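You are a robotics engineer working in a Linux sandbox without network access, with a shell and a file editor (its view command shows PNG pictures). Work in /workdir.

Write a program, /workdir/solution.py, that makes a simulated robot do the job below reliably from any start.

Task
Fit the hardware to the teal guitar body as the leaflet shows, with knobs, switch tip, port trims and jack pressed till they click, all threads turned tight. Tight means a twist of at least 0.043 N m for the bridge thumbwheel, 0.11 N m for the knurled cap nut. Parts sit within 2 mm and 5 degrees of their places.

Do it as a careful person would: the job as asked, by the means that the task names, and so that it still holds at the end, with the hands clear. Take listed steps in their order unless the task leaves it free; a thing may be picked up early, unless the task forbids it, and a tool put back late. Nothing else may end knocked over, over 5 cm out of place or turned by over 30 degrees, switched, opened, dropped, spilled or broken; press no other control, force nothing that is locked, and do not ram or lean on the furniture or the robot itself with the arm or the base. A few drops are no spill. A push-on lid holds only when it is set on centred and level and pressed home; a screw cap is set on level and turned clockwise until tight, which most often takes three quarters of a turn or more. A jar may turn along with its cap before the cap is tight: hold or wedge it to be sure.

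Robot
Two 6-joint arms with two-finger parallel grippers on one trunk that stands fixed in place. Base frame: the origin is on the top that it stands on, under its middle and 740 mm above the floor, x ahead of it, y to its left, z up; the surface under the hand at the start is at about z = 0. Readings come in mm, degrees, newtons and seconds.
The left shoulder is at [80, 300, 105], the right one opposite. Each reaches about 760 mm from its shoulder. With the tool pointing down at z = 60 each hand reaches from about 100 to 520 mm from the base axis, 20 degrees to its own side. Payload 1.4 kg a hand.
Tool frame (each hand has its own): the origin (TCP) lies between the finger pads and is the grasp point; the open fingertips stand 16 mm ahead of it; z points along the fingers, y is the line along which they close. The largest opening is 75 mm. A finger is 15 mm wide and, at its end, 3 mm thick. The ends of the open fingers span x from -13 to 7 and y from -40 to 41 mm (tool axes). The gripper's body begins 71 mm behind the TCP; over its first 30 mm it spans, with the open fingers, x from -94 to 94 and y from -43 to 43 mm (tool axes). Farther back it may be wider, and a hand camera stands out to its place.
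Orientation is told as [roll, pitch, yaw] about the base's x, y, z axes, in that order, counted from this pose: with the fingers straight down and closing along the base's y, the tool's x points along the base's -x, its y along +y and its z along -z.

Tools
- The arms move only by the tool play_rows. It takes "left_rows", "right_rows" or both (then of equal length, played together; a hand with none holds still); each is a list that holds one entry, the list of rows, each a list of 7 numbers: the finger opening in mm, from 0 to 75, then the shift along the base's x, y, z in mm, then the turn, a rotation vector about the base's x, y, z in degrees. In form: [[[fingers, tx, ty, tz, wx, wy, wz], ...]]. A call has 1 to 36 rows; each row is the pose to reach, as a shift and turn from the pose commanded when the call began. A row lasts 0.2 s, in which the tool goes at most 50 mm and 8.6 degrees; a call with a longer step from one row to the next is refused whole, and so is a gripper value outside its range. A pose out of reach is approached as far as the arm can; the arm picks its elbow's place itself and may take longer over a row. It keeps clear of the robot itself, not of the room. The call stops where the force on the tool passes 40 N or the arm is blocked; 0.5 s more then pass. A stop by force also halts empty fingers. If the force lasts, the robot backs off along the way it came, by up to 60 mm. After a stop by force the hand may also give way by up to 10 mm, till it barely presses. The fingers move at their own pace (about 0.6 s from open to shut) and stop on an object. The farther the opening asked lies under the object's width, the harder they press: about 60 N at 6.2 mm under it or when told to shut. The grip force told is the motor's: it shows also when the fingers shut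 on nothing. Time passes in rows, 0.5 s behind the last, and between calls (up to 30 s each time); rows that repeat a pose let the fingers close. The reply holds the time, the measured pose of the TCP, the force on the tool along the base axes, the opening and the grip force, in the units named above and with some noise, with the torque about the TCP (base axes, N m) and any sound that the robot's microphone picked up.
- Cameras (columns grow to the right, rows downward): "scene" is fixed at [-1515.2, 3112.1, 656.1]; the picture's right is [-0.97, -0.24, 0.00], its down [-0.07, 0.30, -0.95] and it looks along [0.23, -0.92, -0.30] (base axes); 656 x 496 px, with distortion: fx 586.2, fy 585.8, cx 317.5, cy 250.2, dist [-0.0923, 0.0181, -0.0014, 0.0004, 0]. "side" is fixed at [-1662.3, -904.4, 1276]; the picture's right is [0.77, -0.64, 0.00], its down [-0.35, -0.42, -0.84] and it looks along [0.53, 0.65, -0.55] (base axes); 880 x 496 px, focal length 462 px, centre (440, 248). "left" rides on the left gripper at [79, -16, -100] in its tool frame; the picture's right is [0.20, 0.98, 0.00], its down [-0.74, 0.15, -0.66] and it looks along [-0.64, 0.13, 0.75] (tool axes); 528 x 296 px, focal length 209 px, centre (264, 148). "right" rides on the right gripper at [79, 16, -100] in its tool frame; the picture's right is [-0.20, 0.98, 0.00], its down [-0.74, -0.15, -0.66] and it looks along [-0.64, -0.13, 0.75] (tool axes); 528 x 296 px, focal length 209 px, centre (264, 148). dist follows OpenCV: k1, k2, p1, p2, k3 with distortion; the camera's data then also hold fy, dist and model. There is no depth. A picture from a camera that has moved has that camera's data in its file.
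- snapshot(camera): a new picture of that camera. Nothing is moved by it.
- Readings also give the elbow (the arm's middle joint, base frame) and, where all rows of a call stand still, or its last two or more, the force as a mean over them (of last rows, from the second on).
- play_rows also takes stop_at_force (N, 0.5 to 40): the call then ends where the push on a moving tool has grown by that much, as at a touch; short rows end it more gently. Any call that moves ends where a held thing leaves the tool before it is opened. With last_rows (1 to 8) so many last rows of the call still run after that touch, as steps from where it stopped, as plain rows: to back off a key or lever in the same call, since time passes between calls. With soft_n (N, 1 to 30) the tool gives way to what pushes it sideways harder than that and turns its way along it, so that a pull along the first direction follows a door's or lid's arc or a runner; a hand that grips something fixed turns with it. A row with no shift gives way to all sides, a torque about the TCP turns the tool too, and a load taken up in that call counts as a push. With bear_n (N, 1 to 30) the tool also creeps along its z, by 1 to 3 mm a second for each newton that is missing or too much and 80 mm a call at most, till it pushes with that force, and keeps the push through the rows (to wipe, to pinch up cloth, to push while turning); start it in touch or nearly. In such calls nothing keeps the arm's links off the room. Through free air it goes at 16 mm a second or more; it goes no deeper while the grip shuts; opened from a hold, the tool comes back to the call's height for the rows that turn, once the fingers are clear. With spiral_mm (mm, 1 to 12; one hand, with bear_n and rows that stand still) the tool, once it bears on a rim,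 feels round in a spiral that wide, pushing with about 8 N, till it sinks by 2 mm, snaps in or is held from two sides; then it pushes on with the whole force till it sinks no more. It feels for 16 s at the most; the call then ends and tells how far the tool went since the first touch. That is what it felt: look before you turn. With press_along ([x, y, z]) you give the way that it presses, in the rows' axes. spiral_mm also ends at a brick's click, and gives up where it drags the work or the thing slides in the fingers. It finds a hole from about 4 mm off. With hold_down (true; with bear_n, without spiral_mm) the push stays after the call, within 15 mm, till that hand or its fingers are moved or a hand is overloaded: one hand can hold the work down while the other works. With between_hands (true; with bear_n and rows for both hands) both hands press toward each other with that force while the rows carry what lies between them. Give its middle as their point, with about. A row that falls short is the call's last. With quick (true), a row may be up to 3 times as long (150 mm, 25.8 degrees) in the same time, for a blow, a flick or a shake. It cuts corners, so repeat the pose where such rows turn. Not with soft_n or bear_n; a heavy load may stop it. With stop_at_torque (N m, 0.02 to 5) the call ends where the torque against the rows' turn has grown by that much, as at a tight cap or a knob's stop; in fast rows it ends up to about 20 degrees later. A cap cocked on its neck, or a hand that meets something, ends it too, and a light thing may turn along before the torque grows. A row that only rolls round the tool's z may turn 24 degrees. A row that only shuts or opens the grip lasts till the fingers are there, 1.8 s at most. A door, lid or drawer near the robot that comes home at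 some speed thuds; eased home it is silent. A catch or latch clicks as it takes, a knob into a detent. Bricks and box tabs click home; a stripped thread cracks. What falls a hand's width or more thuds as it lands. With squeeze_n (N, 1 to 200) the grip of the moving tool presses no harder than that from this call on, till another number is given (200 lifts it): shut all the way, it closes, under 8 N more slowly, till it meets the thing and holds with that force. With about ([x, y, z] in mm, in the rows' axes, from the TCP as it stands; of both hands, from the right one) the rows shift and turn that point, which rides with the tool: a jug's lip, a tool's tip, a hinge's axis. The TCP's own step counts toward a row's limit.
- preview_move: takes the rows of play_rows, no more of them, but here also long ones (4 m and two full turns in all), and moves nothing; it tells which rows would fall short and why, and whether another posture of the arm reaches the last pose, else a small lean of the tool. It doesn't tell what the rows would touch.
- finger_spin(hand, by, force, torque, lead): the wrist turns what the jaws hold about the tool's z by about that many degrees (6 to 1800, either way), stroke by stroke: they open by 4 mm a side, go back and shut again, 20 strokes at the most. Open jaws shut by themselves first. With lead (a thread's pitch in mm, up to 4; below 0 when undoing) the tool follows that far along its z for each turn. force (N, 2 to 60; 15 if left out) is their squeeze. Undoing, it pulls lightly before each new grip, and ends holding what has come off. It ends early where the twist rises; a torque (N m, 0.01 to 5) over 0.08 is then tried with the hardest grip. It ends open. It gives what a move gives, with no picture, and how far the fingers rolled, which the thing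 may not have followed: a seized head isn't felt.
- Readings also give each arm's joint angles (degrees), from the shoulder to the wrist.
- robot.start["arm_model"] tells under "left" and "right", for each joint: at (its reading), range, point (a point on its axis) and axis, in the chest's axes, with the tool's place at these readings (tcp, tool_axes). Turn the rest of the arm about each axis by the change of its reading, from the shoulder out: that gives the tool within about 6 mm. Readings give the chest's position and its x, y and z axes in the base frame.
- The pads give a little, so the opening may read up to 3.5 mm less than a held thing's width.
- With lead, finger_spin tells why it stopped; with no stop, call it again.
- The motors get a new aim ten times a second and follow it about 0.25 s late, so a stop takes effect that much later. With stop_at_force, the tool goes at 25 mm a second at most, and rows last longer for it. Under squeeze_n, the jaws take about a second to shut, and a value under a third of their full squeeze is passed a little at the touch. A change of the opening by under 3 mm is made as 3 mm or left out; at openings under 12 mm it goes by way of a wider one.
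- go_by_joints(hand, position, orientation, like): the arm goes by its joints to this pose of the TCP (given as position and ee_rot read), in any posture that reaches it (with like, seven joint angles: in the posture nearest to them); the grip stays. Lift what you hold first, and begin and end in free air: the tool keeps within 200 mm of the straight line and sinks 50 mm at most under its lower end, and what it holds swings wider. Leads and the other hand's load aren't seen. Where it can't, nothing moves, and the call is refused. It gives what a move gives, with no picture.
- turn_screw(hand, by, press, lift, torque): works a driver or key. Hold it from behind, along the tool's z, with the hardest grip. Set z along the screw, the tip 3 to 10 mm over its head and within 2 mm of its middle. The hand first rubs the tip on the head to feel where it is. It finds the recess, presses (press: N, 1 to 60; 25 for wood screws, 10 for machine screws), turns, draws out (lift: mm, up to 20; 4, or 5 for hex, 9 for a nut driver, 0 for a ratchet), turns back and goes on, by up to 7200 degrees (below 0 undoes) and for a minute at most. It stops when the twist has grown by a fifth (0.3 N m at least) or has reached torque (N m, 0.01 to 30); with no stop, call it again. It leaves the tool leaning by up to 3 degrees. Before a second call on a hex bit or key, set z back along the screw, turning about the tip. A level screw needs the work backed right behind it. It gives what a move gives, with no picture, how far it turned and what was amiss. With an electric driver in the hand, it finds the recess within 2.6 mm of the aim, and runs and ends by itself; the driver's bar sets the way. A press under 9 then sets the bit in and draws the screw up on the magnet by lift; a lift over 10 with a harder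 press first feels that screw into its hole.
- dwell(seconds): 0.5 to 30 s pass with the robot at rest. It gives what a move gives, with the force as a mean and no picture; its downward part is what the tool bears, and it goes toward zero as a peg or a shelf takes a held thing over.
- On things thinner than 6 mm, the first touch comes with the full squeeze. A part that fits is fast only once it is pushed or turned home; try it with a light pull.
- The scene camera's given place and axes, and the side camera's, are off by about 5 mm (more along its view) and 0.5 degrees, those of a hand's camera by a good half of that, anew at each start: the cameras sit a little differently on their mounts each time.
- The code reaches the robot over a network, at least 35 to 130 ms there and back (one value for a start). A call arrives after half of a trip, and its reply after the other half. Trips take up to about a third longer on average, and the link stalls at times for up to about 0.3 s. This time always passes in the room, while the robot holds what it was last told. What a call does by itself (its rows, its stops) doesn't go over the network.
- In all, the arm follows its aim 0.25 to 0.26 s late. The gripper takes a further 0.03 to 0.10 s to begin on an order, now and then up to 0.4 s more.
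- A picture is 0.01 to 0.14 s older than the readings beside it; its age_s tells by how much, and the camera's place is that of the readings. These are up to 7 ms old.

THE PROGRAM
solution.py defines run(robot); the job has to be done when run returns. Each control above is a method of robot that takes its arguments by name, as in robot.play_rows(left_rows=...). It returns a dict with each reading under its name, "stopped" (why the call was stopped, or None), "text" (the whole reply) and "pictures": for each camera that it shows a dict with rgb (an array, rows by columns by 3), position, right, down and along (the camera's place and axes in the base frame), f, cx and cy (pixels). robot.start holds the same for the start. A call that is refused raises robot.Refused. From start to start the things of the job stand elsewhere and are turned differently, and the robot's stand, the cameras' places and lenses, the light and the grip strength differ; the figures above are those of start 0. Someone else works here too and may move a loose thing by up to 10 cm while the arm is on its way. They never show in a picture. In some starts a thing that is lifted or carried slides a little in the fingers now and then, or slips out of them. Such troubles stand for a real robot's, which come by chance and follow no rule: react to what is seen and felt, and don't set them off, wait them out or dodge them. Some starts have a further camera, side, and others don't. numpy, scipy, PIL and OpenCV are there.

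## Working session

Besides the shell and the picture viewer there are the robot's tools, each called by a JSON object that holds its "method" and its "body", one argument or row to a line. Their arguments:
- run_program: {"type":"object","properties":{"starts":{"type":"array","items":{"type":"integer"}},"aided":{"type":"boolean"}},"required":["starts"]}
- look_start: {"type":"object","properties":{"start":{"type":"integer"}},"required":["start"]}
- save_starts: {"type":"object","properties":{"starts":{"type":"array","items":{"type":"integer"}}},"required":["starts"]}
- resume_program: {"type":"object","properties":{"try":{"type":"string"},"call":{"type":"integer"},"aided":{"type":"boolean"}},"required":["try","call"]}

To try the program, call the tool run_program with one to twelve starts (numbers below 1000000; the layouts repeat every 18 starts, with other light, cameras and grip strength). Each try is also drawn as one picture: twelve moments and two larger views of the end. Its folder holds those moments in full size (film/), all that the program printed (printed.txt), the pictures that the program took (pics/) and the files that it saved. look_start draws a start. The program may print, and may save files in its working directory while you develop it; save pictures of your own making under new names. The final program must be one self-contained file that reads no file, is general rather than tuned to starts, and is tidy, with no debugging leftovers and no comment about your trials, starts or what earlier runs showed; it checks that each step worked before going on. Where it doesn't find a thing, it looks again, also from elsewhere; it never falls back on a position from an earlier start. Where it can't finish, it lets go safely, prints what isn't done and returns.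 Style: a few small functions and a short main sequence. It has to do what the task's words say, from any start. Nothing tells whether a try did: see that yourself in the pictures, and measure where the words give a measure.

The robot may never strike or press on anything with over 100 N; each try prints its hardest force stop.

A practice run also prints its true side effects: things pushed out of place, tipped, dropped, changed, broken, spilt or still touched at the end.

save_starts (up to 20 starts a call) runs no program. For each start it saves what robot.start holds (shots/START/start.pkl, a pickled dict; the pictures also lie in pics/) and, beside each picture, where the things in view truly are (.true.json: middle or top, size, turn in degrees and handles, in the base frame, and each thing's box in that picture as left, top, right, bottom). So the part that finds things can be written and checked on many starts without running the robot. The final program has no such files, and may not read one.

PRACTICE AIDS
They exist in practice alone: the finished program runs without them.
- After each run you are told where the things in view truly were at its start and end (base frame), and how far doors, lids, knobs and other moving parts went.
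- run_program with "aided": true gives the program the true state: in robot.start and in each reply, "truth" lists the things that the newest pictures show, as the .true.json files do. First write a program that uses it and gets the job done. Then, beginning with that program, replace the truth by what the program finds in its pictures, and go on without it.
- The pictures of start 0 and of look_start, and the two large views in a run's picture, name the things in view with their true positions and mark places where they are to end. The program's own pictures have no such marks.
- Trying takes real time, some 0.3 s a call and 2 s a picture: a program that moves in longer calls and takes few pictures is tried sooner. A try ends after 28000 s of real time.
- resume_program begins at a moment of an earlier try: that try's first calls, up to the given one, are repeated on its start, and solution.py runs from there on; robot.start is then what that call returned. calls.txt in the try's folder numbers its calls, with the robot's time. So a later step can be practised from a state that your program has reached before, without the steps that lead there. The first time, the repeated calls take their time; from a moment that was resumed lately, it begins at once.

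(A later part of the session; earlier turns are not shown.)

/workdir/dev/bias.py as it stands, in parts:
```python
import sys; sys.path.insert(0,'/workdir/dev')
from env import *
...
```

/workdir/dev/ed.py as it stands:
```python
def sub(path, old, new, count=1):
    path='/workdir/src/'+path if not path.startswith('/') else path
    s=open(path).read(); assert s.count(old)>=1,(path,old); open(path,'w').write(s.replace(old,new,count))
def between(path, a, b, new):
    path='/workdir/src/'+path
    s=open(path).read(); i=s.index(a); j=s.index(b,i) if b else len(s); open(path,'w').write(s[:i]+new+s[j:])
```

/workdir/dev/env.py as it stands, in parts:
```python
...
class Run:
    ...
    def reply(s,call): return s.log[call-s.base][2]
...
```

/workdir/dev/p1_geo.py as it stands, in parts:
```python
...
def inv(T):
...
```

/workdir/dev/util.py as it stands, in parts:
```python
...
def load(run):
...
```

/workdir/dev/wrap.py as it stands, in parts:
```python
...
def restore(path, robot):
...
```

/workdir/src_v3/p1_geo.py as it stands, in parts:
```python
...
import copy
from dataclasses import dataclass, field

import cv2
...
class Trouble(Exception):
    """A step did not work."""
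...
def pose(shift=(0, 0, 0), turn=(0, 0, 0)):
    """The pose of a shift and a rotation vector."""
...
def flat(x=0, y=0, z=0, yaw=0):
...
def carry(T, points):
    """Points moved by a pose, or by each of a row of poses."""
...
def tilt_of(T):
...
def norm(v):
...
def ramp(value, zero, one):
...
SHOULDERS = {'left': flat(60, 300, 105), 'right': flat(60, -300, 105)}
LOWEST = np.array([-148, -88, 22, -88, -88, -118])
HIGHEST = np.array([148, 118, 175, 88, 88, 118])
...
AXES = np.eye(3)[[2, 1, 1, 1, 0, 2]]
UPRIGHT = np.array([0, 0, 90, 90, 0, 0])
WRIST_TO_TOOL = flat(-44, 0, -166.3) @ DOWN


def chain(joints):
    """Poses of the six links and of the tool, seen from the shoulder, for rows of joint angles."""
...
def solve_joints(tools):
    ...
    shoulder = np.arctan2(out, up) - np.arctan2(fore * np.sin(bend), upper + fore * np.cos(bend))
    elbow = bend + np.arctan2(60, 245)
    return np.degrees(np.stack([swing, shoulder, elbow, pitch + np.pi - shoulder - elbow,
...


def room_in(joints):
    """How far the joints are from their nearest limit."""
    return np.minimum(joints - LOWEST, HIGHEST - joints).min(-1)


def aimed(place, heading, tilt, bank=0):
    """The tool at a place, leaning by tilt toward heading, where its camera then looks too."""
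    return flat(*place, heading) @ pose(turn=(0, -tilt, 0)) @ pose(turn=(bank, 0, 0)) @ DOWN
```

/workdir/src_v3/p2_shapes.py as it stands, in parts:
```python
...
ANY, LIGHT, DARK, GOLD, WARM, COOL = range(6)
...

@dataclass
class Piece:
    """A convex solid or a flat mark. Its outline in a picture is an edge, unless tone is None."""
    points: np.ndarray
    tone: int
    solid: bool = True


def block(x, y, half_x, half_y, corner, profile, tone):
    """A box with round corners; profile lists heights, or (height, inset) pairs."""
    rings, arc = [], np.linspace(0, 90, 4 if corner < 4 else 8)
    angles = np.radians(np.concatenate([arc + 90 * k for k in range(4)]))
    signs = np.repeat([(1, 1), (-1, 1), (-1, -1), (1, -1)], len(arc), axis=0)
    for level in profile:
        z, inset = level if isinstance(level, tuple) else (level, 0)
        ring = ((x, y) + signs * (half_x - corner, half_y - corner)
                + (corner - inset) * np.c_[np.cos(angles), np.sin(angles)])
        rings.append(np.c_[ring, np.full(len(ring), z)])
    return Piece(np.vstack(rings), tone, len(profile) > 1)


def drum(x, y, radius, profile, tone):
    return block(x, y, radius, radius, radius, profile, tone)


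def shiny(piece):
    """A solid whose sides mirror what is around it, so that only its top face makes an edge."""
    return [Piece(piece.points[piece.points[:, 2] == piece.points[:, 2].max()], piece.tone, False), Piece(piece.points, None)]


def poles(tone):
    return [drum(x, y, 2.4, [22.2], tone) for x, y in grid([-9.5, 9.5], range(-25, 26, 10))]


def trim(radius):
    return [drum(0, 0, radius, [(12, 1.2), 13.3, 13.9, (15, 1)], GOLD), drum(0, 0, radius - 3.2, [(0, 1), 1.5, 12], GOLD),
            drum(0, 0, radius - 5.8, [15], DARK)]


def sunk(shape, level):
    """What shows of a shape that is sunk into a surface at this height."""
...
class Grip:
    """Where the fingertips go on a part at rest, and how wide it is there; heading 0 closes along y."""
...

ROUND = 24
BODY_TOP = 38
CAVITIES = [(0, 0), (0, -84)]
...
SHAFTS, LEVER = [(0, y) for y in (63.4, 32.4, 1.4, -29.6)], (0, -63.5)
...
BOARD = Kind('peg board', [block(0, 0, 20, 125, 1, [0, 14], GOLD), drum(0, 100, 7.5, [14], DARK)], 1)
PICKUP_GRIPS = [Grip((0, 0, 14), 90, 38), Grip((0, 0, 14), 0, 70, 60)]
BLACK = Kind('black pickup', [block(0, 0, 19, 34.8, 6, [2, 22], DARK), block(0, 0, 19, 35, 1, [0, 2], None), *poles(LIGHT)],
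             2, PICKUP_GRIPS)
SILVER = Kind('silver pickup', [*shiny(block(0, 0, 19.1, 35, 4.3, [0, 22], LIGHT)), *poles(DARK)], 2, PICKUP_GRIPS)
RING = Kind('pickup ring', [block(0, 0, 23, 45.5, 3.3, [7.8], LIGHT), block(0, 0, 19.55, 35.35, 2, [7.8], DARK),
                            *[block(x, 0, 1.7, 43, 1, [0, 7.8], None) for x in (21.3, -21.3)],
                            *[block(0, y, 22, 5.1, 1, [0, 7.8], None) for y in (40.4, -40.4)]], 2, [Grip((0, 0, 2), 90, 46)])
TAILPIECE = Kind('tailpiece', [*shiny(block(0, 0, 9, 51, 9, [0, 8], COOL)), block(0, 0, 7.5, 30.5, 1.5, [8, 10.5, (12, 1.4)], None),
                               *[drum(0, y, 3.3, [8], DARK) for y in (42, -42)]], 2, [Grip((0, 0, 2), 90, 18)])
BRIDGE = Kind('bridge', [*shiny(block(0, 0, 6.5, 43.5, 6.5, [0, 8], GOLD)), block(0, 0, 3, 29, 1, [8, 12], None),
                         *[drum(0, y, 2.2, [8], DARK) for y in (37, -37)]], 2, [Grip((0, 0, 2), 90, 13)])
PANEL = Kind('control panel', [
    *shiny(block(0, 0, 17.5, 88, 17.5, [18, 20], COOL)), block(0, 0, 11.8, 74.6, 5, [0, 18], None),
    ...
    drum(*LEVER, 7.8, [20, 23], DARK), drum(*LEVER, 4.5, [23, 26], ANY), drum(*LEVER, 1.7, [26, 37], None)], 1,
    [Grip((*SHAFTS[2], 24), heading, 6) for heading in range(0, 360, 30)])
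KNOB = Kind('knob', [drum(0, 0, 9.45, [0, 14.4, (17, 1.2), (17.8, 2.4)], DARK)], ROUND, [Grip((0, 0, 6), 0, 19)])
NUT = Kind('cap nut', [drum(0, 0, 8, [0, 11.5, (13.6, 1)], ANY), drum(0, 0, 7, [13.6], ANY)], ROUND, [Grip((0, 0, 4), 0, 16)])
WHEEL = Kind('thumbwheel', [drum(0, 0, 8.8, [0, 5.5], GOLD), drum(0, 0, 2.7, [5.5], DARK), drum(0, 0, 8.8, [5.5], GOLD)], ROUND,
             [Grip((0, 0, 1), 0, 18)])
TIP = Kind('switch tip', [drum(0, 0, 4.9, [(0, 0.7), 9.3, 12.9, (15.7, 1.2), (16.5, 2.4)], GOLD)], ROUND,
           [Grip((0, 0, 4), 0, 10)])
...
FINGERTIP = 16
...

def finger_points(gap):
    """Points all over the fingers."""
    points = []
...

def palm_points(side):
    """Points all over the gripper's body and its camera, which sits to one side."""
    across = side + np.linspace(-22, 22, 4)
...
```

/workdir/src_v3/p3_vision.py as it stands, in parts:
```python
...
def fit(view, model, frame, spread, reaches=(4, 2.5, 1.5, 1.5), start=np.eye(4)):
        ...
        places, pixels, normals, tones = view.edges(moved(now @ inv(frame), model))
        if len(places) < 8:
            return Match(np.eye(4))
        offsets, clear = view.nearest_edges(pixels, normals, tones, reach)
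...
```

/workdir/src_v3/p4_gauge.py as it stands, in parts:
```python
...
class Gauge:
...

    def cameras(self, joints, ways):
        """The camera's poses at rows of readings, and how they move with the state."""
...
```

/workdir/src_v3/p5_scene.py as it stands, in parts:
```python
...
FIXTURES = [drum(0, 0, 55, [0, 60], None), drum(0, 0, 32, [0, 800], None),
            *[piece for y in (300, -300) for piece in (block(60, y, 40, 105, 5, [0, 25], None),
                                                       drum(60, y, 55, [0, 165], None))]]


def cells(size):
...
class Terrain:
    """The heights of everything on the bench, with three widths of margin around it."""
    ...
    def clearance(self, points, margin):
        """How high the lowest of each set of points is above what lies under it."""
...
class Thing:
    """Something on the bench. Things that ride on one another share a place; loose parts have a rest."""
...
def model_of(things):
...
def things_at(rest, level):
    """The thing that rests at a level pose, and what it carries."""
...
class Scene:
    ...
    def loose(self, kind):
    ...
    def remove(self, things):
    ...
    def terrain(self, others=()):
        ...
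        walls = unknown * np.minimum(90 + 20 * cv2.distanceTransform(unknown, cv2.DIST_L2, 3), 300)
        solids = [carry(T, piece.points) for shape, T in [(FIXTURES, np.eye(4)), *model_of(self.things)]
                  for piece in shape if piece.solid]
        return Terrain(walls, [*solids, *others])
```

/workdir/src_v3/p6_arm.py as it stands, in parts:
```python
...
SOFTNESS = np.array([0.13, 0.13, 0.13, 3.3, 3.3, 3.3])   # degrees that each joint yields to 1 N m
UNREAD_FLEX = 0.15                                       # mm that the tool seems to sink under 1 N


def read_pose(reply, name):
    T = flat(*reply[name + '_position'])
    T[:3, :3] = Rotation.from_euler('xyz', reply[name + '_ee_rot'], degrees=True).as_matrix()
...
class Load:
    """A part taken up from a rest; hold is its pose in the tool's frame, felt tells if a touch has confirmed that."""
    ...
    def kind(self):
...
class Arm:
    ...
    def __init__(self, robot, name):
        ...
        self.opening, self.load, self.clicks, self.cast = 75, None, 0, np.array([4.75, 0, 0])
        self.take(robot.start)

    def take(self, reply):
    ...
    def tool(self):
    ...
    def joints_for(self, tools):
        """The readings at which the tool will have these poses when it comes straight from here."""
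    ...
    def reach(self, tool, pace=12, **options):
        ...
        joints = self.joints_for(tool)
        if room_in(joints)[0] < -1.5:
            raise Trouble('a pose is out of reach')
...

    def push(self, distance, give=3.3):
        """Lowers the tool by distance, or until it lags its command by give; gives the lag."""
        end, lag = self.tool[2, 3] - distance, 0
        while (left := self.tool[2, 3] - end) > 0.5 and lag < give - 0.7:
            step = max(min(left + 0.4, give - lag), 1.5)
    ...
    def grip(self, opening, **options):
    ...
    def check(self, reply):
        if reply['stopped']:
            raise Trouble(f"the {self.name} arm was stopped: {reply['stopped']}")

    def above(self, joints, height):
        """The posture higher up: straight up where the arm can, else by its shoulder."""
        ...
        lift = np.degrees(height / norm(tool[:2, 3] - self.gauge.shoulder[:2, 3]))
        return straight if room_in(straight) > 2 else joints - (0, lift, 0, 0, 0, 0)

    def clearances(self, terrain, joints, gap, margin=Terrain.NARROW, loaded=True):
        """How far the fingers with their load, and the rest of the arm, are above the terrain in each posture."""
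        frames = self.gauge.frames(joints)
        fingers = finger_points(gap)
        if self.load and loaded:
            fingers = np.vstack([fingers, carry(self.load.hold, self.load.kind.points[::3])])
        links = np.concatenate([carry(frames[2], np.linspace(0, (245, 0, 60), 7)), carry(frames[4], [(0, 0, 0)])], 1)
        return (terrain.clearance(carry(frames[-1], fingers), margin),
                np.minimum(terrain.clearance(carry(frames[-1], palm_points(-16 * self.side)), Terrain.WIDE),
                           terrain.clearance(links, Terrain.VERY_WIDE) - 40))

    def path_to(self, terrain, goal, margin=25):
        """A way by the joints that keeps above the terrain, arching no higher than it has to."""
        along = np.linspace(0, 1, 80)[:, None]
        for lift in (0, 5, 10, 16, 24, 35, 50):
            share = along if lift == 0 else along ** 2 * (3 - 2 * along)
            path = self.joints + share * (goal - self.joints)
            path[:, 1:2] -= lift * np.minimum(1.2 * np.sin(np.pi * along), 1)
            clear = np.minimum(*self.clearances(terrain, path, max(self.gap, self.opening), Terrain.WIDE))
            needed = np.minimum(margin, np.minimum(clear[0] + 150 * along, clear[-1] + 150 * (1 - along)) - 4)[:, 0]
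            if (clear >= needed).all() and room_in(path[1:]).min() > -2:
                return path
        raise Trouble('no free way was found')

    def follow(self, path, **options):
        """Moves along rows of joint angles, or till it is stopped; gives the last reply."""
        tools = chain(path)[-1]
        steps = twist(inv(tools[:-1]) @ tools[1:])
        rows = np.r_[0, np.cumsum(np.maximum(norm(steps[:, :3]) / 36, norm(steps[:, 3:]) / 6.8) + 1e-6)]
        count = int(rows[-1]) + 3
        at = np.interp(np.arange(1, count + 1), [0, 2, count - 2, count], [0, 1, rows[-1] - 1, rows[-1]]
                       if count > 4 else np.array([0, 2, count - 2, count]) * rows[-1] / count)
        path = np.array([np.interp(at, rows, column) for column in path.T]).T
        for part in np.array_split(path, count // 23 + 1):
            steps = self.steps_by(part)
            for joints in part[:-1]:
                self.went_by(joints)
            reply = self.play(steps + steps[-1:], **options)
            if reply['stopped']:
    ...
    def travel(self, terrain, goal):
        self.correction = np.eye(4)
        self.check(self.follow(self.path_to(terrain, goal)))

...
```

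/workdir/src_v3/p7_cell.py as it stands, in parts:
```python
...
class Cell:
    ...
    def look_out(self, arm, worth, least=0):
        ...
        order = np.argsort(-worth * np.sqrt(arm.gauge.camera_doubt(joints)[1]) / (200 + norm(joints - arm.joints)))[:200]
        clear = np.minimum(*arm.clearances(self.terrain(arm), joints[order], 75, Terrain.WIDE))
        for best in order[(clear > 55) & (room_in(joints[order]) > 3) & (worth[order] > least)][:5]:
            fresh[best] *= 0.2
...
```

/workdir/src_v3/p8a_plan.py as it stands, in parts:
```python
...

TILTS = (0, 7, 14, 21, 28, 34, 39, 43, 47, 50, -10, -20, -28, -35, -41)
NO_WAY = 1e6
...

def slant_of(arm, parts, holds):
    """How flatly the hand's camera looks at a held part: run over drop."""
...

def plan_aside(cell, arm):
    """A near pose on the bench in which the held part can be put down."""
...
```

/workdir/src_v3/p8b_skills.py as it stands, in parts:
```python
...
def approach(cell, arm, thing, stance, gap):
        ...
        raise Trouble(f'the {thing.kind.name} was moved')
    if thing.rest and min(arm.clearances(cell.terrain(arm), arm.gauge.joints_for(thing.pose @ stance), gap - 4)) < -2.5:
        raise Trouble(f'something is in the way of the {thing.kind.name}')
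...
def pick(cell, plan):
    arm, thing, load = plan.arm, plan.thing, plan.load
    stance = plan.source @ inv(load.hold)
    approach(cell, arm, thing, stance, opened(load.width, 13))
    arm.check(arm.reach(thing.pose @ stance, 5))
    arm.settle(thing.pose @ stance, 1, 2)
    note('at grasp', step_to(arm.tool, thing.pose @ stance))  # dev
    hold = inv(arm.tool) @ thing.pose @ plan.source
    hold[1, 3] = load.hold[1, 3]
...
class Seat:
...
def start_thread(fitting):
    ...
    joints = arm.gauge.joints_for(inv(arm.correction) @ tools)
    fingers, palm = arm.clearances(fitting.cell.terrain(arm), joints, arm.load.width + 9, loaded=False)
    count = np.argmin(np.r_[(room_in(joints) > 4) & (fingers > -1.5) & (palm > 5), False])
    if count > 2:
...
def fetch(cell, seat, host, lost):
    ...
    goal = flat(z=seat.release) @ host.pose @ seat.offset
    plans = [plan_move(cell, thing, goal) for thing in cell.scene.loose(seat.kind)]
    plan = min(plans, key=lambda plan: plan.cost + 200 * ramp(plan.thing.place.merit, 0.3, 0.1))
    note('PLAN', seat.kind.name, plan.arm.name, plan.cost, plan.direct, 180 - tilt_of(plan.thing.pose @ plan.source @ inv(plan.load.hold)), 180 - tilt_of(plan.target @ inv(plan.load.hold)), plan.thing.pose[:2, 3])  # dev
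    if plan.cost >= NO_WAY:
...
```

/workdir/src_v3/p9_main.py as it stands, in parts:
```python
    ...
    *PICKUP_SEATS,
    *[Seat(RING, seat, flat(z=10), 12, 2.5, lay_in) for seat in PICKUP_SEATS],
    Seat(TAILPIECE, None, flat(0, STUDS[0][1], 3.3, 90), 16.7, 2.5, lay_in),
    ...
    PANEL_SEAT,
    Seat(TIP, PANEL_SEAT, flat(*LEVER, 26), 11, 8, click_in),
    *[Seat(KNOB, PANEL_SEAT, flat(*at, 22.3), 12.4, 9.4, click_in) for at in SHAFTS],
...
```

```bash
cd /workdir; cat > tmp/e1.py <<'EOF'
import sys; sys.path.insert(0,'/workdir/dev')
from ed import *
between('p1_geo.py','def room_in(joints):','def aimed(','''def room_in(joints):
    """How far the joints are from their nearest limit; each 2 mm that the arm can still stretch count as a degree."""
    spare = 516 * (1 - np.cos(np.radians(joints[..., 2] - STRAIGHT) / 2))
    return np.minimum(np.minimum(joints - LOWEST, HIGHEST - joints).min(-1), (spare - 1) / 2)


''')
sub('p1_geo.py','LOWEST = np.array([-148, -88, 22, -88, -88, -118])','LOWEST = np.array([-148, -88, -90, -88, -88, -118])')
sub('p1_geo.py','UPRIGHT = np.array([0, 0, 90, 90, 0, 0])\n','UPRIGHT = np.array([0, 0, 90, 90, 0, 0])\nSTRAIGHT = np.degrees(np.arctan2(60, 245))   # the elbow\'s angle in the stretched arm\n')
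sub('p1_geo.py','elbow = bend + np.arctan2(60, 245)','elbow = bend + np.radians(STRAIGHT)')

sub('p4_gauge.py','''    def cameras(self, joints, ways):''','''    def room(self, joints):
        """The limits hold both for the readings and for the true angles."""
        return np.minimum(room_in(joints), room_in(joints + self.state[0]))

    def cameras(self, joints, ways):''')

sub('p5_scene.py','''drum(60, y, 55, [0, 165], None))]]
''','''drum(60, y, 55, [0, 165], None))]]
KEEP_OFF = [piece for y in (300, -300) for piece in (block(60, y, 65, 95, 60, [0, 145], None), drum(60, y, 60, [0, 180], None))]
''')
sub('p5_scene.py','for shape, T in [(FIXTURES, np.eye(4)), *model_of(self.things)]\n                  for piece','for shape, T in [(FIXTURES + KEEP_OFF, np.eye(4)), *model_of(self.things)]\n                  for piece')
sub('p3_vision.py','''        if len(places) < 8:
            return Match''','''        if len(places) < 5:
            return Match''')

# shapes
sub('p2_shapes.py','''def poles(tone):
    return [drum(x, y, 2.4, [22.2], tone)''','''def poles(z, tone):
    return [drum(x, y, 2.4, [z], tone)''')
sub('p2_shapes.py','[2, 22], DARK), block(0, 0, 19, 35, 1, [0, 2], None), *poles(LIGHT)],\n             2, PICKUP_GRIPS)','[2, 22.8], DARK), block(0, 0, 19, 35, 1, [0, 2], None),\n                              *poles(23.1, LIGHT)], 2, PICKUP_GRIPS)')
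sub('p2_shapes.py','4.3, [0, 22], LIGHT)), *poles(DARK)]','4.3, [0, 21.8], LIGHT)), *poles(22, DARK)]')
sub('p2_shapes.py','[0, 11.5, (13.6, 1)], ANY), drum(0, 0, 7, [13.6], ANY)]','[0, 11.7, (13.8, 1)], ANY), drum(0, 0, 7, [13.8], ANY)]')
sub('p2_shapes.py','[(0, 0.7), 9.3, 12.9, (15.7, 1.2), (16.5, 2.4)]','[(0, 0.7), 9.6, 13.4, (16.3, 1.2), (17.1, 2.4)]')
sub('p9_main.py','*[Seat(RING, seat, flat(z=10), 12, 2.5, lay_in) for seat in PICKUP_SEATS],','*[Seat(RING, seat, flat(z=10), seat.kind.height - 10, 2.5, lay_in) for seat in PICKUP_SEATS],')
sub('p9_main.py','flat(*LEVER, 26), 11, 8, click_in)','flat(*LEVER, 28), 9, 6.3, click_in)')
EOF
python3 tmp/e1.py; python3 dev/bias.py 016 | head -40
```

```text
black pickup     n=11 along,across,z,x,y median [0.64 0.32 0.06 0.64 0.22] sd [0.42 0.22 0.14] | probe 0.5 sd 0.5 | inspect dz 1.3 sd 0.6
silver pickup    n=11 along,across,z,x,y median [-0.42 -0.11  0.52 -0.37 -0.06] sd [0.39 0.47 0.59] | probe -1.0 sd 1.4 | inspect dz 0.3 sd 0.5
pickup ring      n=22 along,across,z,x,y median [-0.14  0.22 -0.83 -0.18  0.28] sd [0.6  0.27 0.24] | probe 0.8 sd 0.5 | inspect dz -0.2 sd 0.5
tailpiece        n=11 along,across,z,x,y median [-0.47  0.09  0.36 -0.34  0.05] sd [0.54 0.42 0.64] | probe -0.9 sd 0.9 | inspect dz -0.1 sd 0.8
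cap nut          n=24 along,across,z,x,y median [-0.2  -0.17  6.78 -0.02 -0.06] sd [0.37 0.27 0.58] | probe -1.4 sd 1.3 | inspect dz 0.8 sd 0.5
thumbwheel       n=23 along,across,z,x,y median [ 0.11 -0.07  2.42  0.15  0.04] sd [0.32 0.26 0.13] | probe -0.4 sd 0.7 | inspect dz 0.1 sd 0.3
bridge           n=12 along,across,z,x,y median [-0.26  0.06  0.3  -0.32  0.12] sd [0.33 0.23 0.14] | probe 0.1 sd 0.8 | inspect dz -0.0 sd 0.8
control panel    n=11 along,across,z,x,y median [-0.39  0.2   0.2  -0.37  0.11] sd [0.63 0.54 1.04] | probe -1.4 sd 1.5 | inspect dz -0.2 sd 0.3
switch tip       n=11 along,across,z,x,y median [ 0.33  0.06  6.02  0.16 -0.19] sd [0.53 0.49 2.25] | probe 0.0 sd 1.3 | inspect dz 2.4 sd 1.1
knob             n=41 along,across,z,x,y median [0.18 0.04 1.24 0.14 0.03] sd [0.29 0.22 0.72] | probe -0.4 sd 0.8 | inspect dz 0.9 sd 0.4
jack             n= 3 along,across,z,x,y median [ 0.77 -0.12  5.58  0.73 -0.31] sd [0.55 0.34 1.09] | probe 1.6 sd 1.3 | inspect dz 0.7 sd 0.7
large port trim  n=12 along,across,z,x,y median [-0.3  -0.06  3.72 -0.04 -0.35] sd [0.37 0.28 0.94] | probe -0.6 sd 0.6 | inspect dz -0.6 sd 0.4
small port trim  n=24 along,across,z,x,y median [-0.27  0.03  3.5  -0.14 -0.1 ] sd [0.51 0.32 1.31] | probe -0.8 sd 0.9 | inspect dz -0.6 sd 0.6
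```

```bash
cd /workdir; cat > tmp/e2.py <<'EOF'
import sys; sys.path.insert(0,'/workdir/dev')
from ed import *
sub('p6_arm.py','''UNREAD_FLEX = 0.15                                       # mm that the tool seems to sink under 1 N
''','''UNREAD_FLEX = 0.15                                       # mm that the tool seems to sink under 1 N
LIFTS = np.outer((0, 5, 10, 16, 24, 35, 50), (0, -1, 0, 0, 0, 0))
SWERVES = np.random.default_rng(0).normal((0, -20, 0, 0, 0, 0), (20, 20, 25, 25, 20, 30), (200, 6))
DETOURS = [*LIFTS, *sorted(SWERVES, key=norm)]           # how far the joints leave the straight way at its middle
''')
sub('p6_arm.py','''        self.take(robot.start)
''','''        self.last_goal, self.shunned = np.zeros(6), []
        self.take(robot.start)
''')
sub('p6_arm.py','if room_in(joints)[0] < -1.5:','if self.gauge.room(joints)[0] < 0:')
sub('p6_arm.py','''    def push(self, distance, give=3.3):
        """Lowers the tool by distance, or until it lags its command by give; gives the lag."""
        end, lag = self.tool[2, 3] - distance, 0
''','''    def push(self, distance, lag=0, give=3.3):
        """Lowers the tool by distance, or until its lag behind the command has grown to give; gives the lag."""
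        end = self.tool[2, 3] - distance
''')
sub('p6_arm.py','''        if reply['stopped']:
            raise Trouble(f"the {self.name} arm was stopped: {reply['stopped']}")
''','''        if 'out of reach' in reply['text']:
            self.shunned.append(self.last_goal)
            raise Trouble(f'the {self.name} arm fell short')
        if reply['stopped']:
            raise Trouble(f"the {self.name} arm was stopped: {reply['stopped']}")
''')
sub('p6_arm.py','return straight if room_in(straight) > 2 else','return straight if self.gauge.room(straight) > 2 else')
between('p6_arm.py','    def path_to(','    def follow(','''    def path_to(self, terrain, goal, margin=25):
        """A way by the joints that keeps above the terrain, with no more of a detour than it needs."""
        along, ways = np.linspace(0, 1, 80)[:, None], []
        ends, offsets = np.array([self.joints, goal]), self.gauge.state[0]
        least = np.minimum(np.maximum(LOWEST, LOWEST - offsets) + 3, ends.min(0))
        most = np.maximum(np.minimum(HIGHEST, HIGHEST - offsets) - 3, ends.max(0))
        least[2] = min(30, *ends[:, 2])
        for detour in DETOURS:
            share = along ** 2 * (3 - 2 * along) if detour.any() else along
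            path = self.joints + share * (goal - self.joints) + detour * np.minimum(1.2 * np.sin(np.pi * along), 1)
            path = np.clip(path, least, most)
            if chain(path - path[:, :1] * np.eye(6)[0])[4][8:-8, 0, 3].min() < 40:
                continue
            clear = np.minimum(*self.clearances(terrain, path, max(self.gap, self.opening), Terrain.WIDE))
            needed = np.minimum(margin, np.minimum(clear[0] + 150 * along, clear[-1] + 150 * (1 - along)) - 4)[:, 0]
            if (clear >= needed).all():
                return path
            if clear.min() > min(clear[0] - 3, clear[-1] - 3, 8):
                ways.append((np.sum(np.maximum(needed - clear, 0) ** 2), path))
        if not ways:
            self.shunned.append(goal)
            raise Trouble('no free way was found')
        return min(ways, key=lambda way: way[0])[1]

''')
sub('p6_arm.py','''            if reply['stopped']:
                break
        return reply
''','''            if reply['stopped'] or 'out of reach' in reply['text']:
                break
        return reply
''')
sub('p6_arm.py','''        self.correction = np.eye(4)
        self.check(self.follow(''','''        self.correction, self.last_goal = np.eye(4), goal
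        self.check(self.follow(''')
sub('p7_cell.py','(room_in(joints[order]) > 3)','(arm.gauge.room(joints[order]) > 3)')
sub('p8b_skills.py','(room_in(joints) > 4)','(arm.gauge.room(joints) > 4)')
EOF
python3 tmp/e2.py; python3 dev/lg.py 016_start5 445 456 cand,sight
```

```text
445 TEXT play_rows left hand out of reach, approached as far as the arm can: row 1 (row 1: joint 6 at its end (1 is at the shoulder); short by 4.0 mm and 2.0 degrees)
446 TEXT play_rows left hand out of reach, approached as far as the arm can: row 1 (row 1: joint 6 at its end (1 is at the shoulder); short by 4.0 mm and 1.0 degrees)
447 TEXT play_rows left hand out of reach, approached as far as the arm can: row 1 (row 1: joint 6 at its end (1 is at the shoulder); short by 5.0 mm and 2.0 degrees)
448 TEXT play_rows left hand out of reach, approached as far as the arm can: row 3 (row 3: joint 6 at its end (1 is at the shoulder); short by 5.0 mm and 1.0 degrees)
449 TEXT play_rows left hand out of reach, approached as far as the arm can: row 1 (row 1: joint 6 at its end (1 is at the shoulder); short by 8.0 mm and 2.0 degrees)
450 TEXT play_rows left hand out of reach, approached as far as the arm can: row 1 (row 1: joint 6 at its end (1 is at the shoulder); short by 7.0 mm and 2.0 degrees)
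450 at grasp [2.71 0.48 -5.09 0.26 0.26 -1.57]
451 gripped 14.6 16 [-1.10 3.30 -0.30]
453 PRINT cap nut: a move was refused: row 1 steps farther than a row can; nothing moved
```

```bash
cd /workdir; cat > tmp/e3.py <<'EOF'
import sys; sys.path.insert(0,'/workdir/dev')
from ed import *
between('p8a_plan.py','TILTS = (','def slant_of','''TILTS = (0, 7, 14, 21, 28, 34, 39, 43, 47, 50, 54, -10, -20, -28, -35, -41)
SKEWS = (15, -15, 28, -28, 38, -38, 50, -50, 62, -62)   # closing fingers turn a flat-sided part by this much
NO_WAY = 1e6


def turned(T, turns):
    return np.array([T @ flat(yaw=yaw) for yaw in np.arange(turns) * 360 / turns])


def opened(width, by):
    return np.minimum(width + by, 75)


def holds_of(grips, lying=np.eye(4), skew=0):
    """The ways to hold a resting part: its poses in the tool's frame, its widths there, and their costs."""
    rows = [(inv(aimed(grip.point, grip.heading + skew, tilt) @ flat(-np.clip(tilt / 4, -4, 4.5), 0, -FINGERTIP)) @ lying,
             grip.width, grip.cost) for grip in grips for tilt in TILTS]
    return map(np.array, zip(*rows))


def costs_of(arm, terrain, parts, holds, gaps, headroom=12):
    """How hard it is for an arm to have a part at each of these poses, and above them, in each of these holds."""
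    tools = parts[:, None] @ inv(holds)
    lean, gaps = 180 - tilt_of(tools), np.broadcast_to(gaps, len(holds))
    costs = np.full(lean.shape, NO_WAY)
    for gap in set(gaps):
        index = np.nonzero((gaps == gap) & (lean < 62) & (abs(tools[..., 2, 1]) < 0.2))
        joints, higher = (arm.gauge.joints_for(flat(z=z) @ tools[index]) for z in (0, headroom))
        room = np.minimum(arm.gauge.room(joints), arm.gauge.room(higher))
        index, joints, room = tuple(np.array(index)[:, room > 1.5]), joints[room > 1.5], room[room > 1.5]
        if len(joints):
            fingers, palm = arm.clearances(terrain, joints, gap, loaded=False)
            wider, tall = arm.clearances(terrain, joints, gap + 6, (Terrain.NARROW, Terrain.VERY_WIDE), loaded=False)
            costs[index] = (0.3 * lean[index] + 0.02 * lean[index] ** 2 + 70 * ramp(room, 18, 0) ** 2 + 30 * (wider < -1.5)
                            + 40 * ramp(palm, 25, 0) + 40 * ramp(tall, -10, -50) + NO_WAY * ((fingers < -1.5) | (palm < 3))
                            + sum(80 * np.exp(-(norm(joints - goal) / 20) ** 2) for goal in arm.shunned))
    return costs


''')
between('p8a_plan.py','@dataclass\nclass Plan','def plan_aside','''@dataclass
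class Plan:
    """A move of a thing by an arm: the open tool's pose in the thing's frame, the load, and where that goes."""
    cost: float
    arm: Arm
    thing: Thing
    stance: np.ndarray
    gap: float
    load: Load
    target: np.ndarray
    direct: bool


def plan_by(arm, terrain, thing, targets, costs, direct, skew=0):
    """The easiest move of a thing to one of the targets, given what these cost in each hold."""
    rest = thing.rest
    (holds, widths, extras), (loose_holds, _, _) = holds_of(rest.grips, rest.pose), holds_of(rest.grips, rest.pose, skew)
    sources, gaps = turned(thing.pose @ inv(rest.pose), rest.turns) @ rest.pose, opened(widths, 75 if skew else 13)
    picks = costs_of(arm, terrain, sources, loose_holds, gaps) + extras + (80 + 2 * abs(skew) if skew else 0)
    total = costs + picks.min(0)
    target, hold = np.unravel_index(total.argmin(), total.shape)
    stance = inv(thing.pose) @ sources[picks[:, hold].argmin()] @ inv(loose_holds[hold])
    return Plan(total.min(), arm, thing, stance, gaps[hold], Load(rest, holds[hold], widths[hold]), targets[target], direct)


def plan_move(cell, thing, goal, headroom):
    """The easiest move that takes a part to its goal, or else to a spot from where that is easier."""
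    rest, goals = thing.rest, turned(goal, thing.kind.turns)
    holds, widths, extras = holds_of(rest.grips, rest.pose)
    terrains = {arm: cell.terrain(arm) for arm in cell.arms}
    puts = {arm: 1.5 * costs_of(arm, terrains[arm], goals, holds, opened(widths, 9), headroom)
            + 35 * np.maximum(slant_of(arm, goals, holds) - 0.84, 0) + NO_WAY * (extras >= OFF_CENTRE) for arm in cell.arms}
    plans = [plan_by(arm, terrains[arm], thing, goals, puts[arm], True) for arm in cell.arms]
    if min(plan.cost for plan in plans) > 110:
        stops = free_stops(terrains[cell.arms[0]], rest)
        costs = {arm: costs_of(arm, terrains[arm], stops, holds, opened(widths, 13)) for arm in cell.arms}
        onward = np.min([(costs[arm] + extras + puts[arm].min(0)).min(1) for arm in cell.arms], 0)
        onward = np.tile(onward.reshape(-1, rest.turns, ROUND // rest.turns).min(1), rest.turns).reshape(-1, 1)
        onward += 60 + 25 * ramp(stops[:, :1, 3], 150, 60)
        plans += [plan_by(arm, terrains[arm], thing, stops, costs[arm] + onward, False, skew)
                  for arm in cell.arms for skew in (0, *SKEWS * (rest.turns == 2))]
    return min(plans, key=lambda plan: plan.cost)


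''')
between('p6_arm.py','    def clearances(','    def path_to(','''    def clearances(self, terrain, joints, gap, margins=(Terrain.NARROW, Terrain.WIDE), loaded=True):
        """How far the fingers with their load, and the rest of the arm, are above the terrain in each posture."""
        frames = self.gauge.frames(joints)
        fingers = finger_points(gap)
        if self.load and loaded:
            fingers = np.vstack([fingers, carry(self.load.hold, self.load.kind.points[::3])])
        links = np.concatenate([carry(frames[2], np.linspace(0, (245, 0, 60), 7)), carry(frames[4], [(0, 0, 0)])], 1)
        return (terrain.clearance(carry(frames[-1], fingers), margins[0]),
                np.minimum(terrain.clearance(carry(frames[-1], palm_points(-16 * self.side)), margins[1]),
                           terrain.clearance(links, Terrain.VERY_WIDE) - 40))

    def travel_height(self, terrain, joints, gap):
        return np.minimum(*self.clearances(terrain, joints, gap, (Terrain.WIDE, Terrain.WIDE)))

''')
sub('p6_arm.py','np.minimum(*self.clearances(terrain, path, max(self.gap, self.opening), Terrain.WIDE))','self.travel_height(terrain, path, max(self.gap, self.opening))')
sub('p7_cell.py','np.minimum(*arm.clearances(self.terrain(arm), joints[order], 75, Terrain.WIDE))','arm.travel_height(self.terrain(arm), joints[order], 75)')
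sub('p2_shapes.py','''ROUND = 24
''','''def end_grips(y, z, width):
    return [Grip((0, end, z), 90, width, OFF_CENTRE) for end in (y, -y)]


ROUND = 24
OFF_CENTRE = 120   # the cost of a grip that only serves to bring a part nearer
''')
sub('p2_shapes.py','PICKUP_GRIPS = [Grip((0, 0, 14), 90, 38), Grip((0, 0, 14), 0, 70, 60)]','PICKUP_GRIPS = [Grip((0, 0, 14), 90, 38), Grip((0, 0, 14), 0, 70, 60), *end_grips(14, 14, 38)]')
sub('p2_shapes.py','for y in (40.4, -40.4)]], 2, [Grip((0, 0, 2), 90, 46)])','for y in (40.4, -40.4)]], 2,\n            [Grip((0, 0, 2), 90, 46), *end_grips(34, 2, 46)])')
sub('p2_shapes.py','for y in (42, -42)]], 2, [Grip((0, 0, 2), 90, 18)])','for y in (42, -42)]], 2,\n                 [Grip((0, 0, 2), 90, 18), *end_grips(22, 2, 18)])')
sub('p2_shapes.py','for y in (37, -37)]], 2, [Grip((0, 0, 2), 90, 13)])','for y in (37, -37)]], 2,\n              [Grip((0, 0, 2), 90, 13), *end_grips(24, 2, 13)])')
sub('p2_shapes.py','''    [Grip((*SHAFTS[2], 24), heading, 6) for heading in range(0, 360, 30)])''','''    [Grip((*at, 24), heading, 6, OFF_CENTRE * (at != SHAFTS[2])) for at in SHAFTS[1:] for heading in range(0, 360, 30)])''')
sub('p8b_skills.py','''    arm, thing, load = plan.arm, plan.thing, plan.load
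    stance = plan.source @ inv(load.hold)
    approach(cell, arm, thing, stance, opened(load.width, 13))
''','''    arm, thing, stance, load = plan.arm, plan.thing, plan.stance, plan.load
    approach(cell, arm, thing, stance, plan.gap)
''')
sub('p8b_skills.py','hold = inv(arm.tool) @ thing.pose @ plan.source','hold = inv(arm.tool) @ thing.pose @ stance @ load.hold')
sub('p8b_skills.py','plan_move(cell, thing, goal) for','plan_move(cell, thing, goal, seat.entry - seat.release + 16) for')
sub('p8b_skills.py','plan.thing.pose @ plan.source @ inv(plan.load.hold)','plan.thing.pose @ plan.stance')
EOF
python3 tmp/e3.py
cat > dev/plan18.py <<'EOF'
"""plans all seats offline on the survey checkpoints"""
import sys; sys.path.insert(0,'/workdir/dev')
from env import *
def survey_cell(s):
    d=glob.glob(f'/workdir/runs/01[67]_start{s}')[0]; c=restore(sorted(glob.glob(d+'/ck*.pkl'))[0],None)
    for a in c.arms:
        a.shunned=[]; a.last_goal=np.zeros(6); a.joints=np.array([100.*a.side,0,90,70,0,0]); c.parked.add(a)
    return c
def short(n): return {'black pickup':'blk','silver pickup':'slv','pickup ring':'ring','tailpiece':'tail','cap nut':'nut','thumbwheel':'whl','bridge':'brg','control panel':'pnl','switch tip':'tip','large port trim':'LT','small port trim':'st'}.get(n,n)
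def virtual(cell,seat):
    host=cell.fitted.get(seat.host,cell.body); out=[]
    for _ in range(4):
        if not cell.scene.loose(seat.kind): return out+['MISSING']
        try: p=fetch(cell,seat,host,None)
        except Trouble: return out+['NOWAY%s'%cell.scene.loose(seat.kind)[0].pose[:2,3].round()]
        out.append('%s%d/%d%s'%(p.arm.name[0],p.cost,round(180-tilt_of(p.thing.pose@p.stance)),'s' if p.gap==75 and p.load.width<60 else ''))
        cell.scene.remove([p.thing])
        if p.direct:
            T=flat(z=-seat.release)@p.target; level=BODY_TOP-T[2,3]
            t=Thing(seat.kind,host.place,inv(host.place.pose)@T,None,sunk(seat.kind.shape,level) if level>0 else seat.kind.shape)
            cell.scene.things.append(t); cell.fitted[seat]=t; return out
        cell.scene.things+=things_at(p.load.rest,p.target@inv(p.load.rest.pose))
    return out+['LOOP']
if __name__=='__main__':
  for s in map(int,sys.argv[1:]):
    cell=survey_cell(s); t0=time.time(); line=[]
    for seat in SEATS:
        if seat.host and seat.host not in cell.fitted: continue
        o=virtual(cell,seat)
        if len(o)>1 or not o[0][1].isdigit() or int(o[0][1:].split('/')[0])>60: line.append(short(seat.kind.name)+':'+'>'.join(o))
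    print(s,'by %d'%cell.body.pose[1,3],' '.join(line),'(%.0fs)'%(time.time()-t0),flush=True)
EOF
(python3 dev/plan18.py 0 1 2 3 4 5 6 7 8 > tmp/pa.txt 2>&1 &  python3 dev/plan18.py 9 10 11 12 13 14 15 16 17 > tmp/pb.txt 2>&1; wait); cat tmp/pa.txt tmp/pb.txt
```

```text
0 by -89 ring:r64/21 knob:l207/35 jack:r242/0>l176/43 LT:l104/28 st:l85/28 st:l151/39>r7/0 (23s)
1 by -88 ring:r112/28>r0/0 jack:r205/47 st:l69/28 st:l66/0>r6/0 (21s)
2 by 13 ring:r205/35>r11/7 nut:r61/0>l1/0 whl:r64/21 brg:l137/20>l7/7 jack:r199/41 (31s)
3 by -289 ring:r208/39>r2/0 tip:r82/20 knob:l60/0>r0/0 jack:r130/39 LT:l143/34>r13/7 (30s)
4 by 209 slv:l98/10 ring:r60/0>l0/0 ring:r109/28>l1/0 nut:r60/0>l0/0 nut:l97/28 pnl:l99/20 tip:r95/28 jack:r228/14>l141/43 LT:l130/34 (75s)
5 by 212 blk:r311/43s>l0/0 slv:r108/28>l0/0 ring:l101/28 tail:l197/39>l0/0 nut:r60/0>l0/0 nut:r60/0>l0/0 whl:r60/0>l0/0 whl:l102/28 brg:l76/21 tip:r103/28 jack:r258/0>l182/39 (52s)
9 by 108 blk:l63/14 ring:r105/28 nut:r60/0>l0/0 nut:r60/0>l0/0 whl:r60/0>l0/0 whl:r127/20>l0/0 knob:NOWAY[134. 207.] jack:r182/0>l122/43 LT:l67/10 st:l136/34 (38s)
10 by -284 ring:r105/10 ring:r428/39s>r5/0 brg:r67/21 tip:r69/20 knob:l62/0>r2/0 knob:l71/0>r2/0 jack:r203/7>r136/39 LT:r97/28 st:l70/0>r10/7 (43s)bash:  6971 Killed                     python3 dev/plan18.py 9 10 11 12 13 14 15 16 17 > tmp/pb.txt 2>&1
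bash:  6970 Killed                     python3 dev/plan18.py 0 1 2 3 4 5 6 7 8 > tmp/pa.txt 2>&1
```

```bash
cd /workdir; free -m; grep -E "PLAN knob|out of reach|PRINT" runs/016_start9/log.txt | cut -c1-220; cat dev/x4.py; ls runs/017_start10; grep -l "meet the robot" runs/016*/log.txt | xargs grep -c "meet the robot"
```

```text
               total        used        free      shared  buff/cache   available
Mem:            3984         357        3727          13          46        3627
Swap:              0           0           0
420 PRINT unconfirmed tailpiece
1239 PRINT unconfirmed switch tip
1239 PLAN knob left 0.03 True 0.00 0.07 [134.7 207.4]
1282 PLAN knob left 0.03 True 0.00 0.07 [280.1 307.7]
1327 PLAN knob left 0.03 True 0.00 0.07 [483.8 427.4]
1367 PLAN knob left 0.03 True 0.00 0.08 [226.2 495.7]
1483 PRINT jack: no free way was found
1485 PRINT unconfirmed jack
def trial(robot):
    cell = Cell(robot)
    cell.survey()
    checkpoint(cell, 'survey')
    arm = cell.arms[0]
    cell.travel(arm, np.array([-20., -10, 80, 60, 0, 0]))
    rng = np.random.default_rng(int(abs(robot.start['left_position'][0] * 10 + robot.start['right_position'][0] * 1000 + robot.start['right_position'][2] * 77777)))
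    out = []
    while len(out) < 110:
        x, y, head, tilt = rng.uniform((-20, -120, -180, -30), (170, 480, 180, 35))
        tools = np.array([aimed((x, y, z), head, tilt) for z in np.arange(250, 19, -10)])
        J = solve_joints(inv(arm.gauge.shoulder) @ tools)
        ok = room_in(J) > 6
        if not ok[-8:].all(): continue
        J = J[len(ok) - np.argmin(np.r_[ok[::-1], False]):]
        path = np.vstack([np.linspace(arm.joints, J[0], 13)[1:-1], J])
        path[:11, 1] -= 20 * np.sin(np.pi * np.arange(1, 12) / 12)
        try:
            r = robot._robot.preview_move(left_rows=[[[20., *map(float, s)] for s in arm.steps_by(path)]])
            out.append((path, r['text']))
        except robot.Refused as e:
            out.append((path, 'REFUSED ' + str(e)))
    _pk.dump(out, open('prev.pkl', 'wb'))
calls.txt
ck0083.pkl
film
film.png
log.pkl
log.txt
pics
prev.pkl
printed.txt
solution.py
runs/016_start0/log.txt:9
runs/016_start6/log.txt:16
```

```bash
cd /workdir; cat > tmp/e4.py <<'EOF'
import sys; sys.path.insert(0,'/workdir/dev')
from ed import *
sub('p5_scene.py','''KEEP_OFF = [piece for y in (300, -300) for piece in (block(60, y, 65, 95, 60, [0, 145], None), drum(60, y, 60, [0, 180], None))]
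''','')
sub('p5_scene.py','[(FIXTURES + KEEP_OFF, np.eye(4))','[(FIXTURES, np.eye(4))')
between('p6_arm.py','    def clearances(','    def follow(','''    def clearances(self, terrain, joints, gap, margin=Terrain.NARROW, loaded=True):
        """How far the fingers with their load, and the rest of the arm, are above the terrain in each posture.

        The third figure is the hand's height above what stands anywhere near it.
        """
        frames = self.gauge.frames(joints)
        fingers, palm = finger_points(gap), carry(frames[-1], palm_points(-16 * self.side))
        if self.load and loaded:
            fingers = np.vstack([fingers, carry(self.load.hold, self.load.kind.points[::3])])
        links = np.concatenate([carry(frames[2], np.linspace(0, (245, 0, 60), 7)), carry(frames[4], [(0, 0, 0)])], 1)
        return (terrain.clearance(carry(frames[-1], fingers), margin),
                np.minimum(terrain.clearance(palm, Terrain.WIDE), terrain.clearance(links, Terrain.VERY_WIDE) - 40),
                terrain.clearance(palm, Terrain.VERY_WIDE))

    def path_to(self, terrain, goal, margin=25):
        """A way by the joints that keeps above the terrain, with no more of a detour than it needs."""
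        along, ways = np.linspace(0, 1, 80)[:, None], []
        ends, offsets = np.array([self.joints, goal]), self.gauge.state[0]
        least = np.minimum(np.maximum(LOWEST, LOWEST - offsets).clip((-180, -180, 27, -180, -180, -180)) + 3, ends.min(0))
        most = np.maximum(np.minimum(HIGHEST, HIGHEST - offsets) - 3, ends.max(0))
        for detour in DETOURS:
            share = along ** 2 * (3 - 2 * along) if detour.any() else along
            path = self.joints + share * (goal - self.joints) + detour * np.minimum(1.2 * np.sin(np.pi * along), 1)
            path = np.clip(path, least, most)
            fingers, palm, aloof = self.clearances(terrain, path, max(self.gap, self.opening), Terrain.WIDE)
            clear, outreach = np.minimum(fingers, palm), chain(path * (0, 1, 1, 1, 1, 1))[4][8:-8, 0, 3]
            needed = np.minimum(margin, np.minimum(clear[0] + 150 * along, clear[-1] + 150 * (1 - along)) - 4)[:, 0]
            lack = np.maximum(needed - clear, 0).sum() + 4 * (aloof[6:-6] < 5).sum()
            if outreach.min() > 40 and clear.min() > min(clear[0] - 4, clear[-1] - 4, 8):
                ways.append((lack + 0.3 * norm(detour), path))
                if lack == 0:
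                    break
        if not ways:
            self.shunned.append(goal)
            raise Trouble('no free way was found')
        return min(ways, key=lambda way: way[0])[1]

''')
sub('p7_cell.py','arm.travel_height(self.terrain(arm), joints[order], 75)','np.min(np.add(arm.clearances(self.terrain(arm), joints[order], 75, Terrain.WIDE), [[0], [0], [40]]), 0)')
sub('p8b_skills.py','min(arm.clearances(cell.terrain(arm), arm.gauge.joints_for(thing.pose @ stance), gap - 4)) < -2.5','min(arm.clearances(cell.terrain(arm), arm.gauge.joints_for(thing.pose @ stance), gap - 4)[:2]) < -2.5')
sub('p8b_skills.py','fingers, palm = arm.clearances(fitting','fingers, palm, _ = arm.clearances(fitting')
between('p8a_plan.py','def costs_of(','def slant_of','''def costs_of(arm, terrain, parts, holds, gaps, headroom=12):
    """How hard it is for an arm to have a part at each of these poses, and above them, in each of these holds."""
    costs = np.full((len(holds), len(parts)), NO_WAY)
    for row, hold, gap in zip(costs, holds, np.broadcast_to(gaps, len(holds))):
        tools = parts @ inv(hold)
        lean = 180 - tilt_of(tools)
        joints, higher = (arm.gauge.joints_for(flat(z=z) @ tools) for z in (0, headroom))
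        room = np.minimum(arm.gauge.room(joints), arm.gauge.room(higher))
        index = (room > 1.5) & (lean < 62) & (abs(tools[:, 2, 1]) < 0.2)
        if index.any():
            joints, lean, room = joints[index], lean[index], room[index]
            fingers, palm, aloof = arm.clearances(terrain, joints, gap, loaded=False)
            snug = terrain.clearance(carry(tools[index], finger_points(gap + 6)), Terrain.NARROW) < -1.5
            row[index] = (0.3 * lean + 0.02 * lean ** 2 + 70 * ramp(room, 18, 0) ** 2 + 30 * snug + 40 * ramp(palm, 25, 0)
                          + 45 * ramp(aloof, -10, -50) + NO_WAY * ((fingers < -1.5) | (palm < 3))
                          + sum(80 * np.exp(-(norm(joints - goal) / 20) ** 2) for goal in arm.shunned))
    return costs.T


''')
between('p8a_plan.py','def plan_by(','def plan_aside','''def plans_to_take(arm, terrain, thing, skews=()):
    """For each hold the easiest way to take a thing in it, as yet with nowhere to go."""
    rest, options = thing.rest, []
    sources = turned(thing.pose @ inv(rest.pose), rest.turns) @ rest.pose
    holds, widths, extras = holds_of(rest.grips, rest.pose)
    for skew in (0, *skews):
        loose, gaps = holds_of(rest.grips, rest.pose, skew)[0], opened(widths, 75 if skew else 13)
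        costs = costs_of(arm, terrain, sources, loose, gaps) + extras + (80 + 2 * abs(skew) if skew else 0)
        stances = inv(thing.pose) @ sources[costs.argmin(0)] @ inv(loose)
        options.append([Plan(cost, arm, thing, stance, gap, Load(rest, hold, width))
                        for cost, stance, gap, hold, width in zip(costs.min(0), stances, gaps, holds, widths)])
    return [min(plans, key=lambda plan: plan.cost) for plans in zip(*options)]


def plan_move(cell, thing, goal, headroom):
    """The easiest move that takes a part to its goal, or else to a spot from where that is easier."""
    rest, goals = thing.rest, turned(goal, thing.kind.turns)
    holds, widths, extras = holds_of(rest.grips, rest.pose)
    terrains = {arm: cell.terrain(arm) for arm in cell.arms}
    puts = {arm: 1.5 * costs_of(arm, terrains[arm], goals, holds, opened(widths, 9), headroom)
            + 35 * np.maximum(slant_of(arm, goals, holds) - 0.84, 0) + NO_WAY * (extras >= OFF_CENTRE) for arm in cell.arms}
    plans = [plan.to(goals, costs, True) for arm in cell.arms
             for plan, costs in zip(plans_to_take(arm, terrains[arm], thing), puts[arm].T)]
    if min(plan.cost for plan in plans) > 110:
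        stops = free_stops(terrains[cell.arms[0]], rest)

        @cache
        def at_stops(arm, index):
            return costs_of(arm, terrains[arm], stops, holds[[index]], opened(widths[index], 13))[:, 0]

        onward = np.min([at_stops(arm, index) + (extras + puts[arm].min(0))[index]
                         for arm in cell.arms for index in np.argsort(puts[arm].min(0))[:40]], 0)
        onward = np.tile(onward.reshape(-1, rest.turns, ROUND // rest.turns).min(1), rest.turns).ravel()
        onward += 60 + 25 * ramp(stops[:, 0, 3], 150, 60)
        for arm in cell.arms:
            takes = plans_to_take(arm, terrains[arm], thing, SKEWS * (rest.turns == 2))
            plans += [takes[index].to(stops, at_stops(arm, index) + onward, False)
                      for index in np.argsort([plan.cost for plan in takes])[:40] if takes[index].cost < NO_WAY]
    return min(plans, key=lambda plan: plan.cost)


''')
sub('p8a_plan.py','''    target: np.ndarray
    direct: bool
''','''    target: np.ndarray = None
    direct: bool = False

    def to(self, targets, costs, direct):
        return replace(self, cost=self.cost + costs.min(), target=targets[costs.argmin()], direct=direct)
''')
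sub('p8a_plan.py','return map(np.array, zip(*rows))','return [np.array(column) for column in zip(*rows)]')
sub('p1_geo.py','from dataclasses import dataclass, field\n','from dataclasses import dataclass, field, replace\nfrom functools import cache\n')
sub('p2_shapes.py','def finger_points(gap):','@cache\ndef finger_points(gap):')
sub('p2_shapes.py','def palm_points(side):','@cache\ndef palm_points(side):')
EOF
python3 tmp/e4.py; python3 --version
(/usr/bin/time -v python3 dev/plan18.py 0 1 2 3 4 5 6 7 8 > tmp/pa.txt 2>tmp/pa.err &  python3 dev/plan18.py 9 10 11 12 13 14 15 16 17 > tmp/pb.txt 2>&1; wait); cat tmp/pa.txt tmp/pb.txt; grep -E "Maximum res|Error" tmp/pa.err; tail -3 tmp/pa.err
```

```text
Python 3.13.15
9 by 108 ring:r105/28 nut:r60/0>l0/0 nut:r60/0>l0/0 whl:r60/0>l0/0 whl:r99/20 jack:r172/0>l112/39 LT:l67/10 st:l136/34 (44s)
10 by -284 ring:r433/39s>r5/0 brg:r67/21 tip:r69/20 knob:l62/0>r2/0 knob:l71/0>r2/0 jack:r181/7>r115/39 LT:r97/28 st:l70/0>r10/7 (57s)
11 by -288 ring:r572/47s>r0/0 pnl:r109/34 tip:r78/28 knob:l72/10>r0/0 jack:r114/39 st:l92/10>r2/0 (51s)
12 by -290 slv:r133/34 pnl:l60/0>r0/0 tip:r88/28 knob:r101/28 jack:r114/39 (48s)
13 by -285 ring:r289/43>r0/0 tail:l61/0>r1/0 nut:r80/28 nut:r89/28 whl:r63/20 whl:r66/20 tip:r94/28 jack:r114/39 LT:l79/10>r3/0 st:l60/0>r0/0 (59s)
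14 by 105 blk:l63/7 ring:l74/21 nut:r60/0>l0/0 nut:r60/0>l0/0 whl:r60/0>l0/0 whl:r92/28 knob:l110/28 jack:r205/0>l112/39 (50s)
15 by 210 slv:r65/0>l5/0 ring:r77/7>l5/0 nut:r61/0>l1/0 nut:l90/28 whl:l78/20 tip:r102/28 knob:l260/47>l0/0 jack:r185/7>l117/39 LT:l113/28 (75s)
16 by -287 ring:r210/39>r0/0 tail:r123/28 knob:l134/34>r0/0 jack:r332/39>r125/34 st:r94/28 (66s)
17 by 109 blk:r100/28 tail:l143/34>l0/0 nut:r60/0>l0/0 nut:r60/0>l0/0 whl:r60/0>l0/0 whl:r79/20 jack:r217/0>l112/39 (67s)
bash: line 351: /usr/bin/time: No such file or directory
```

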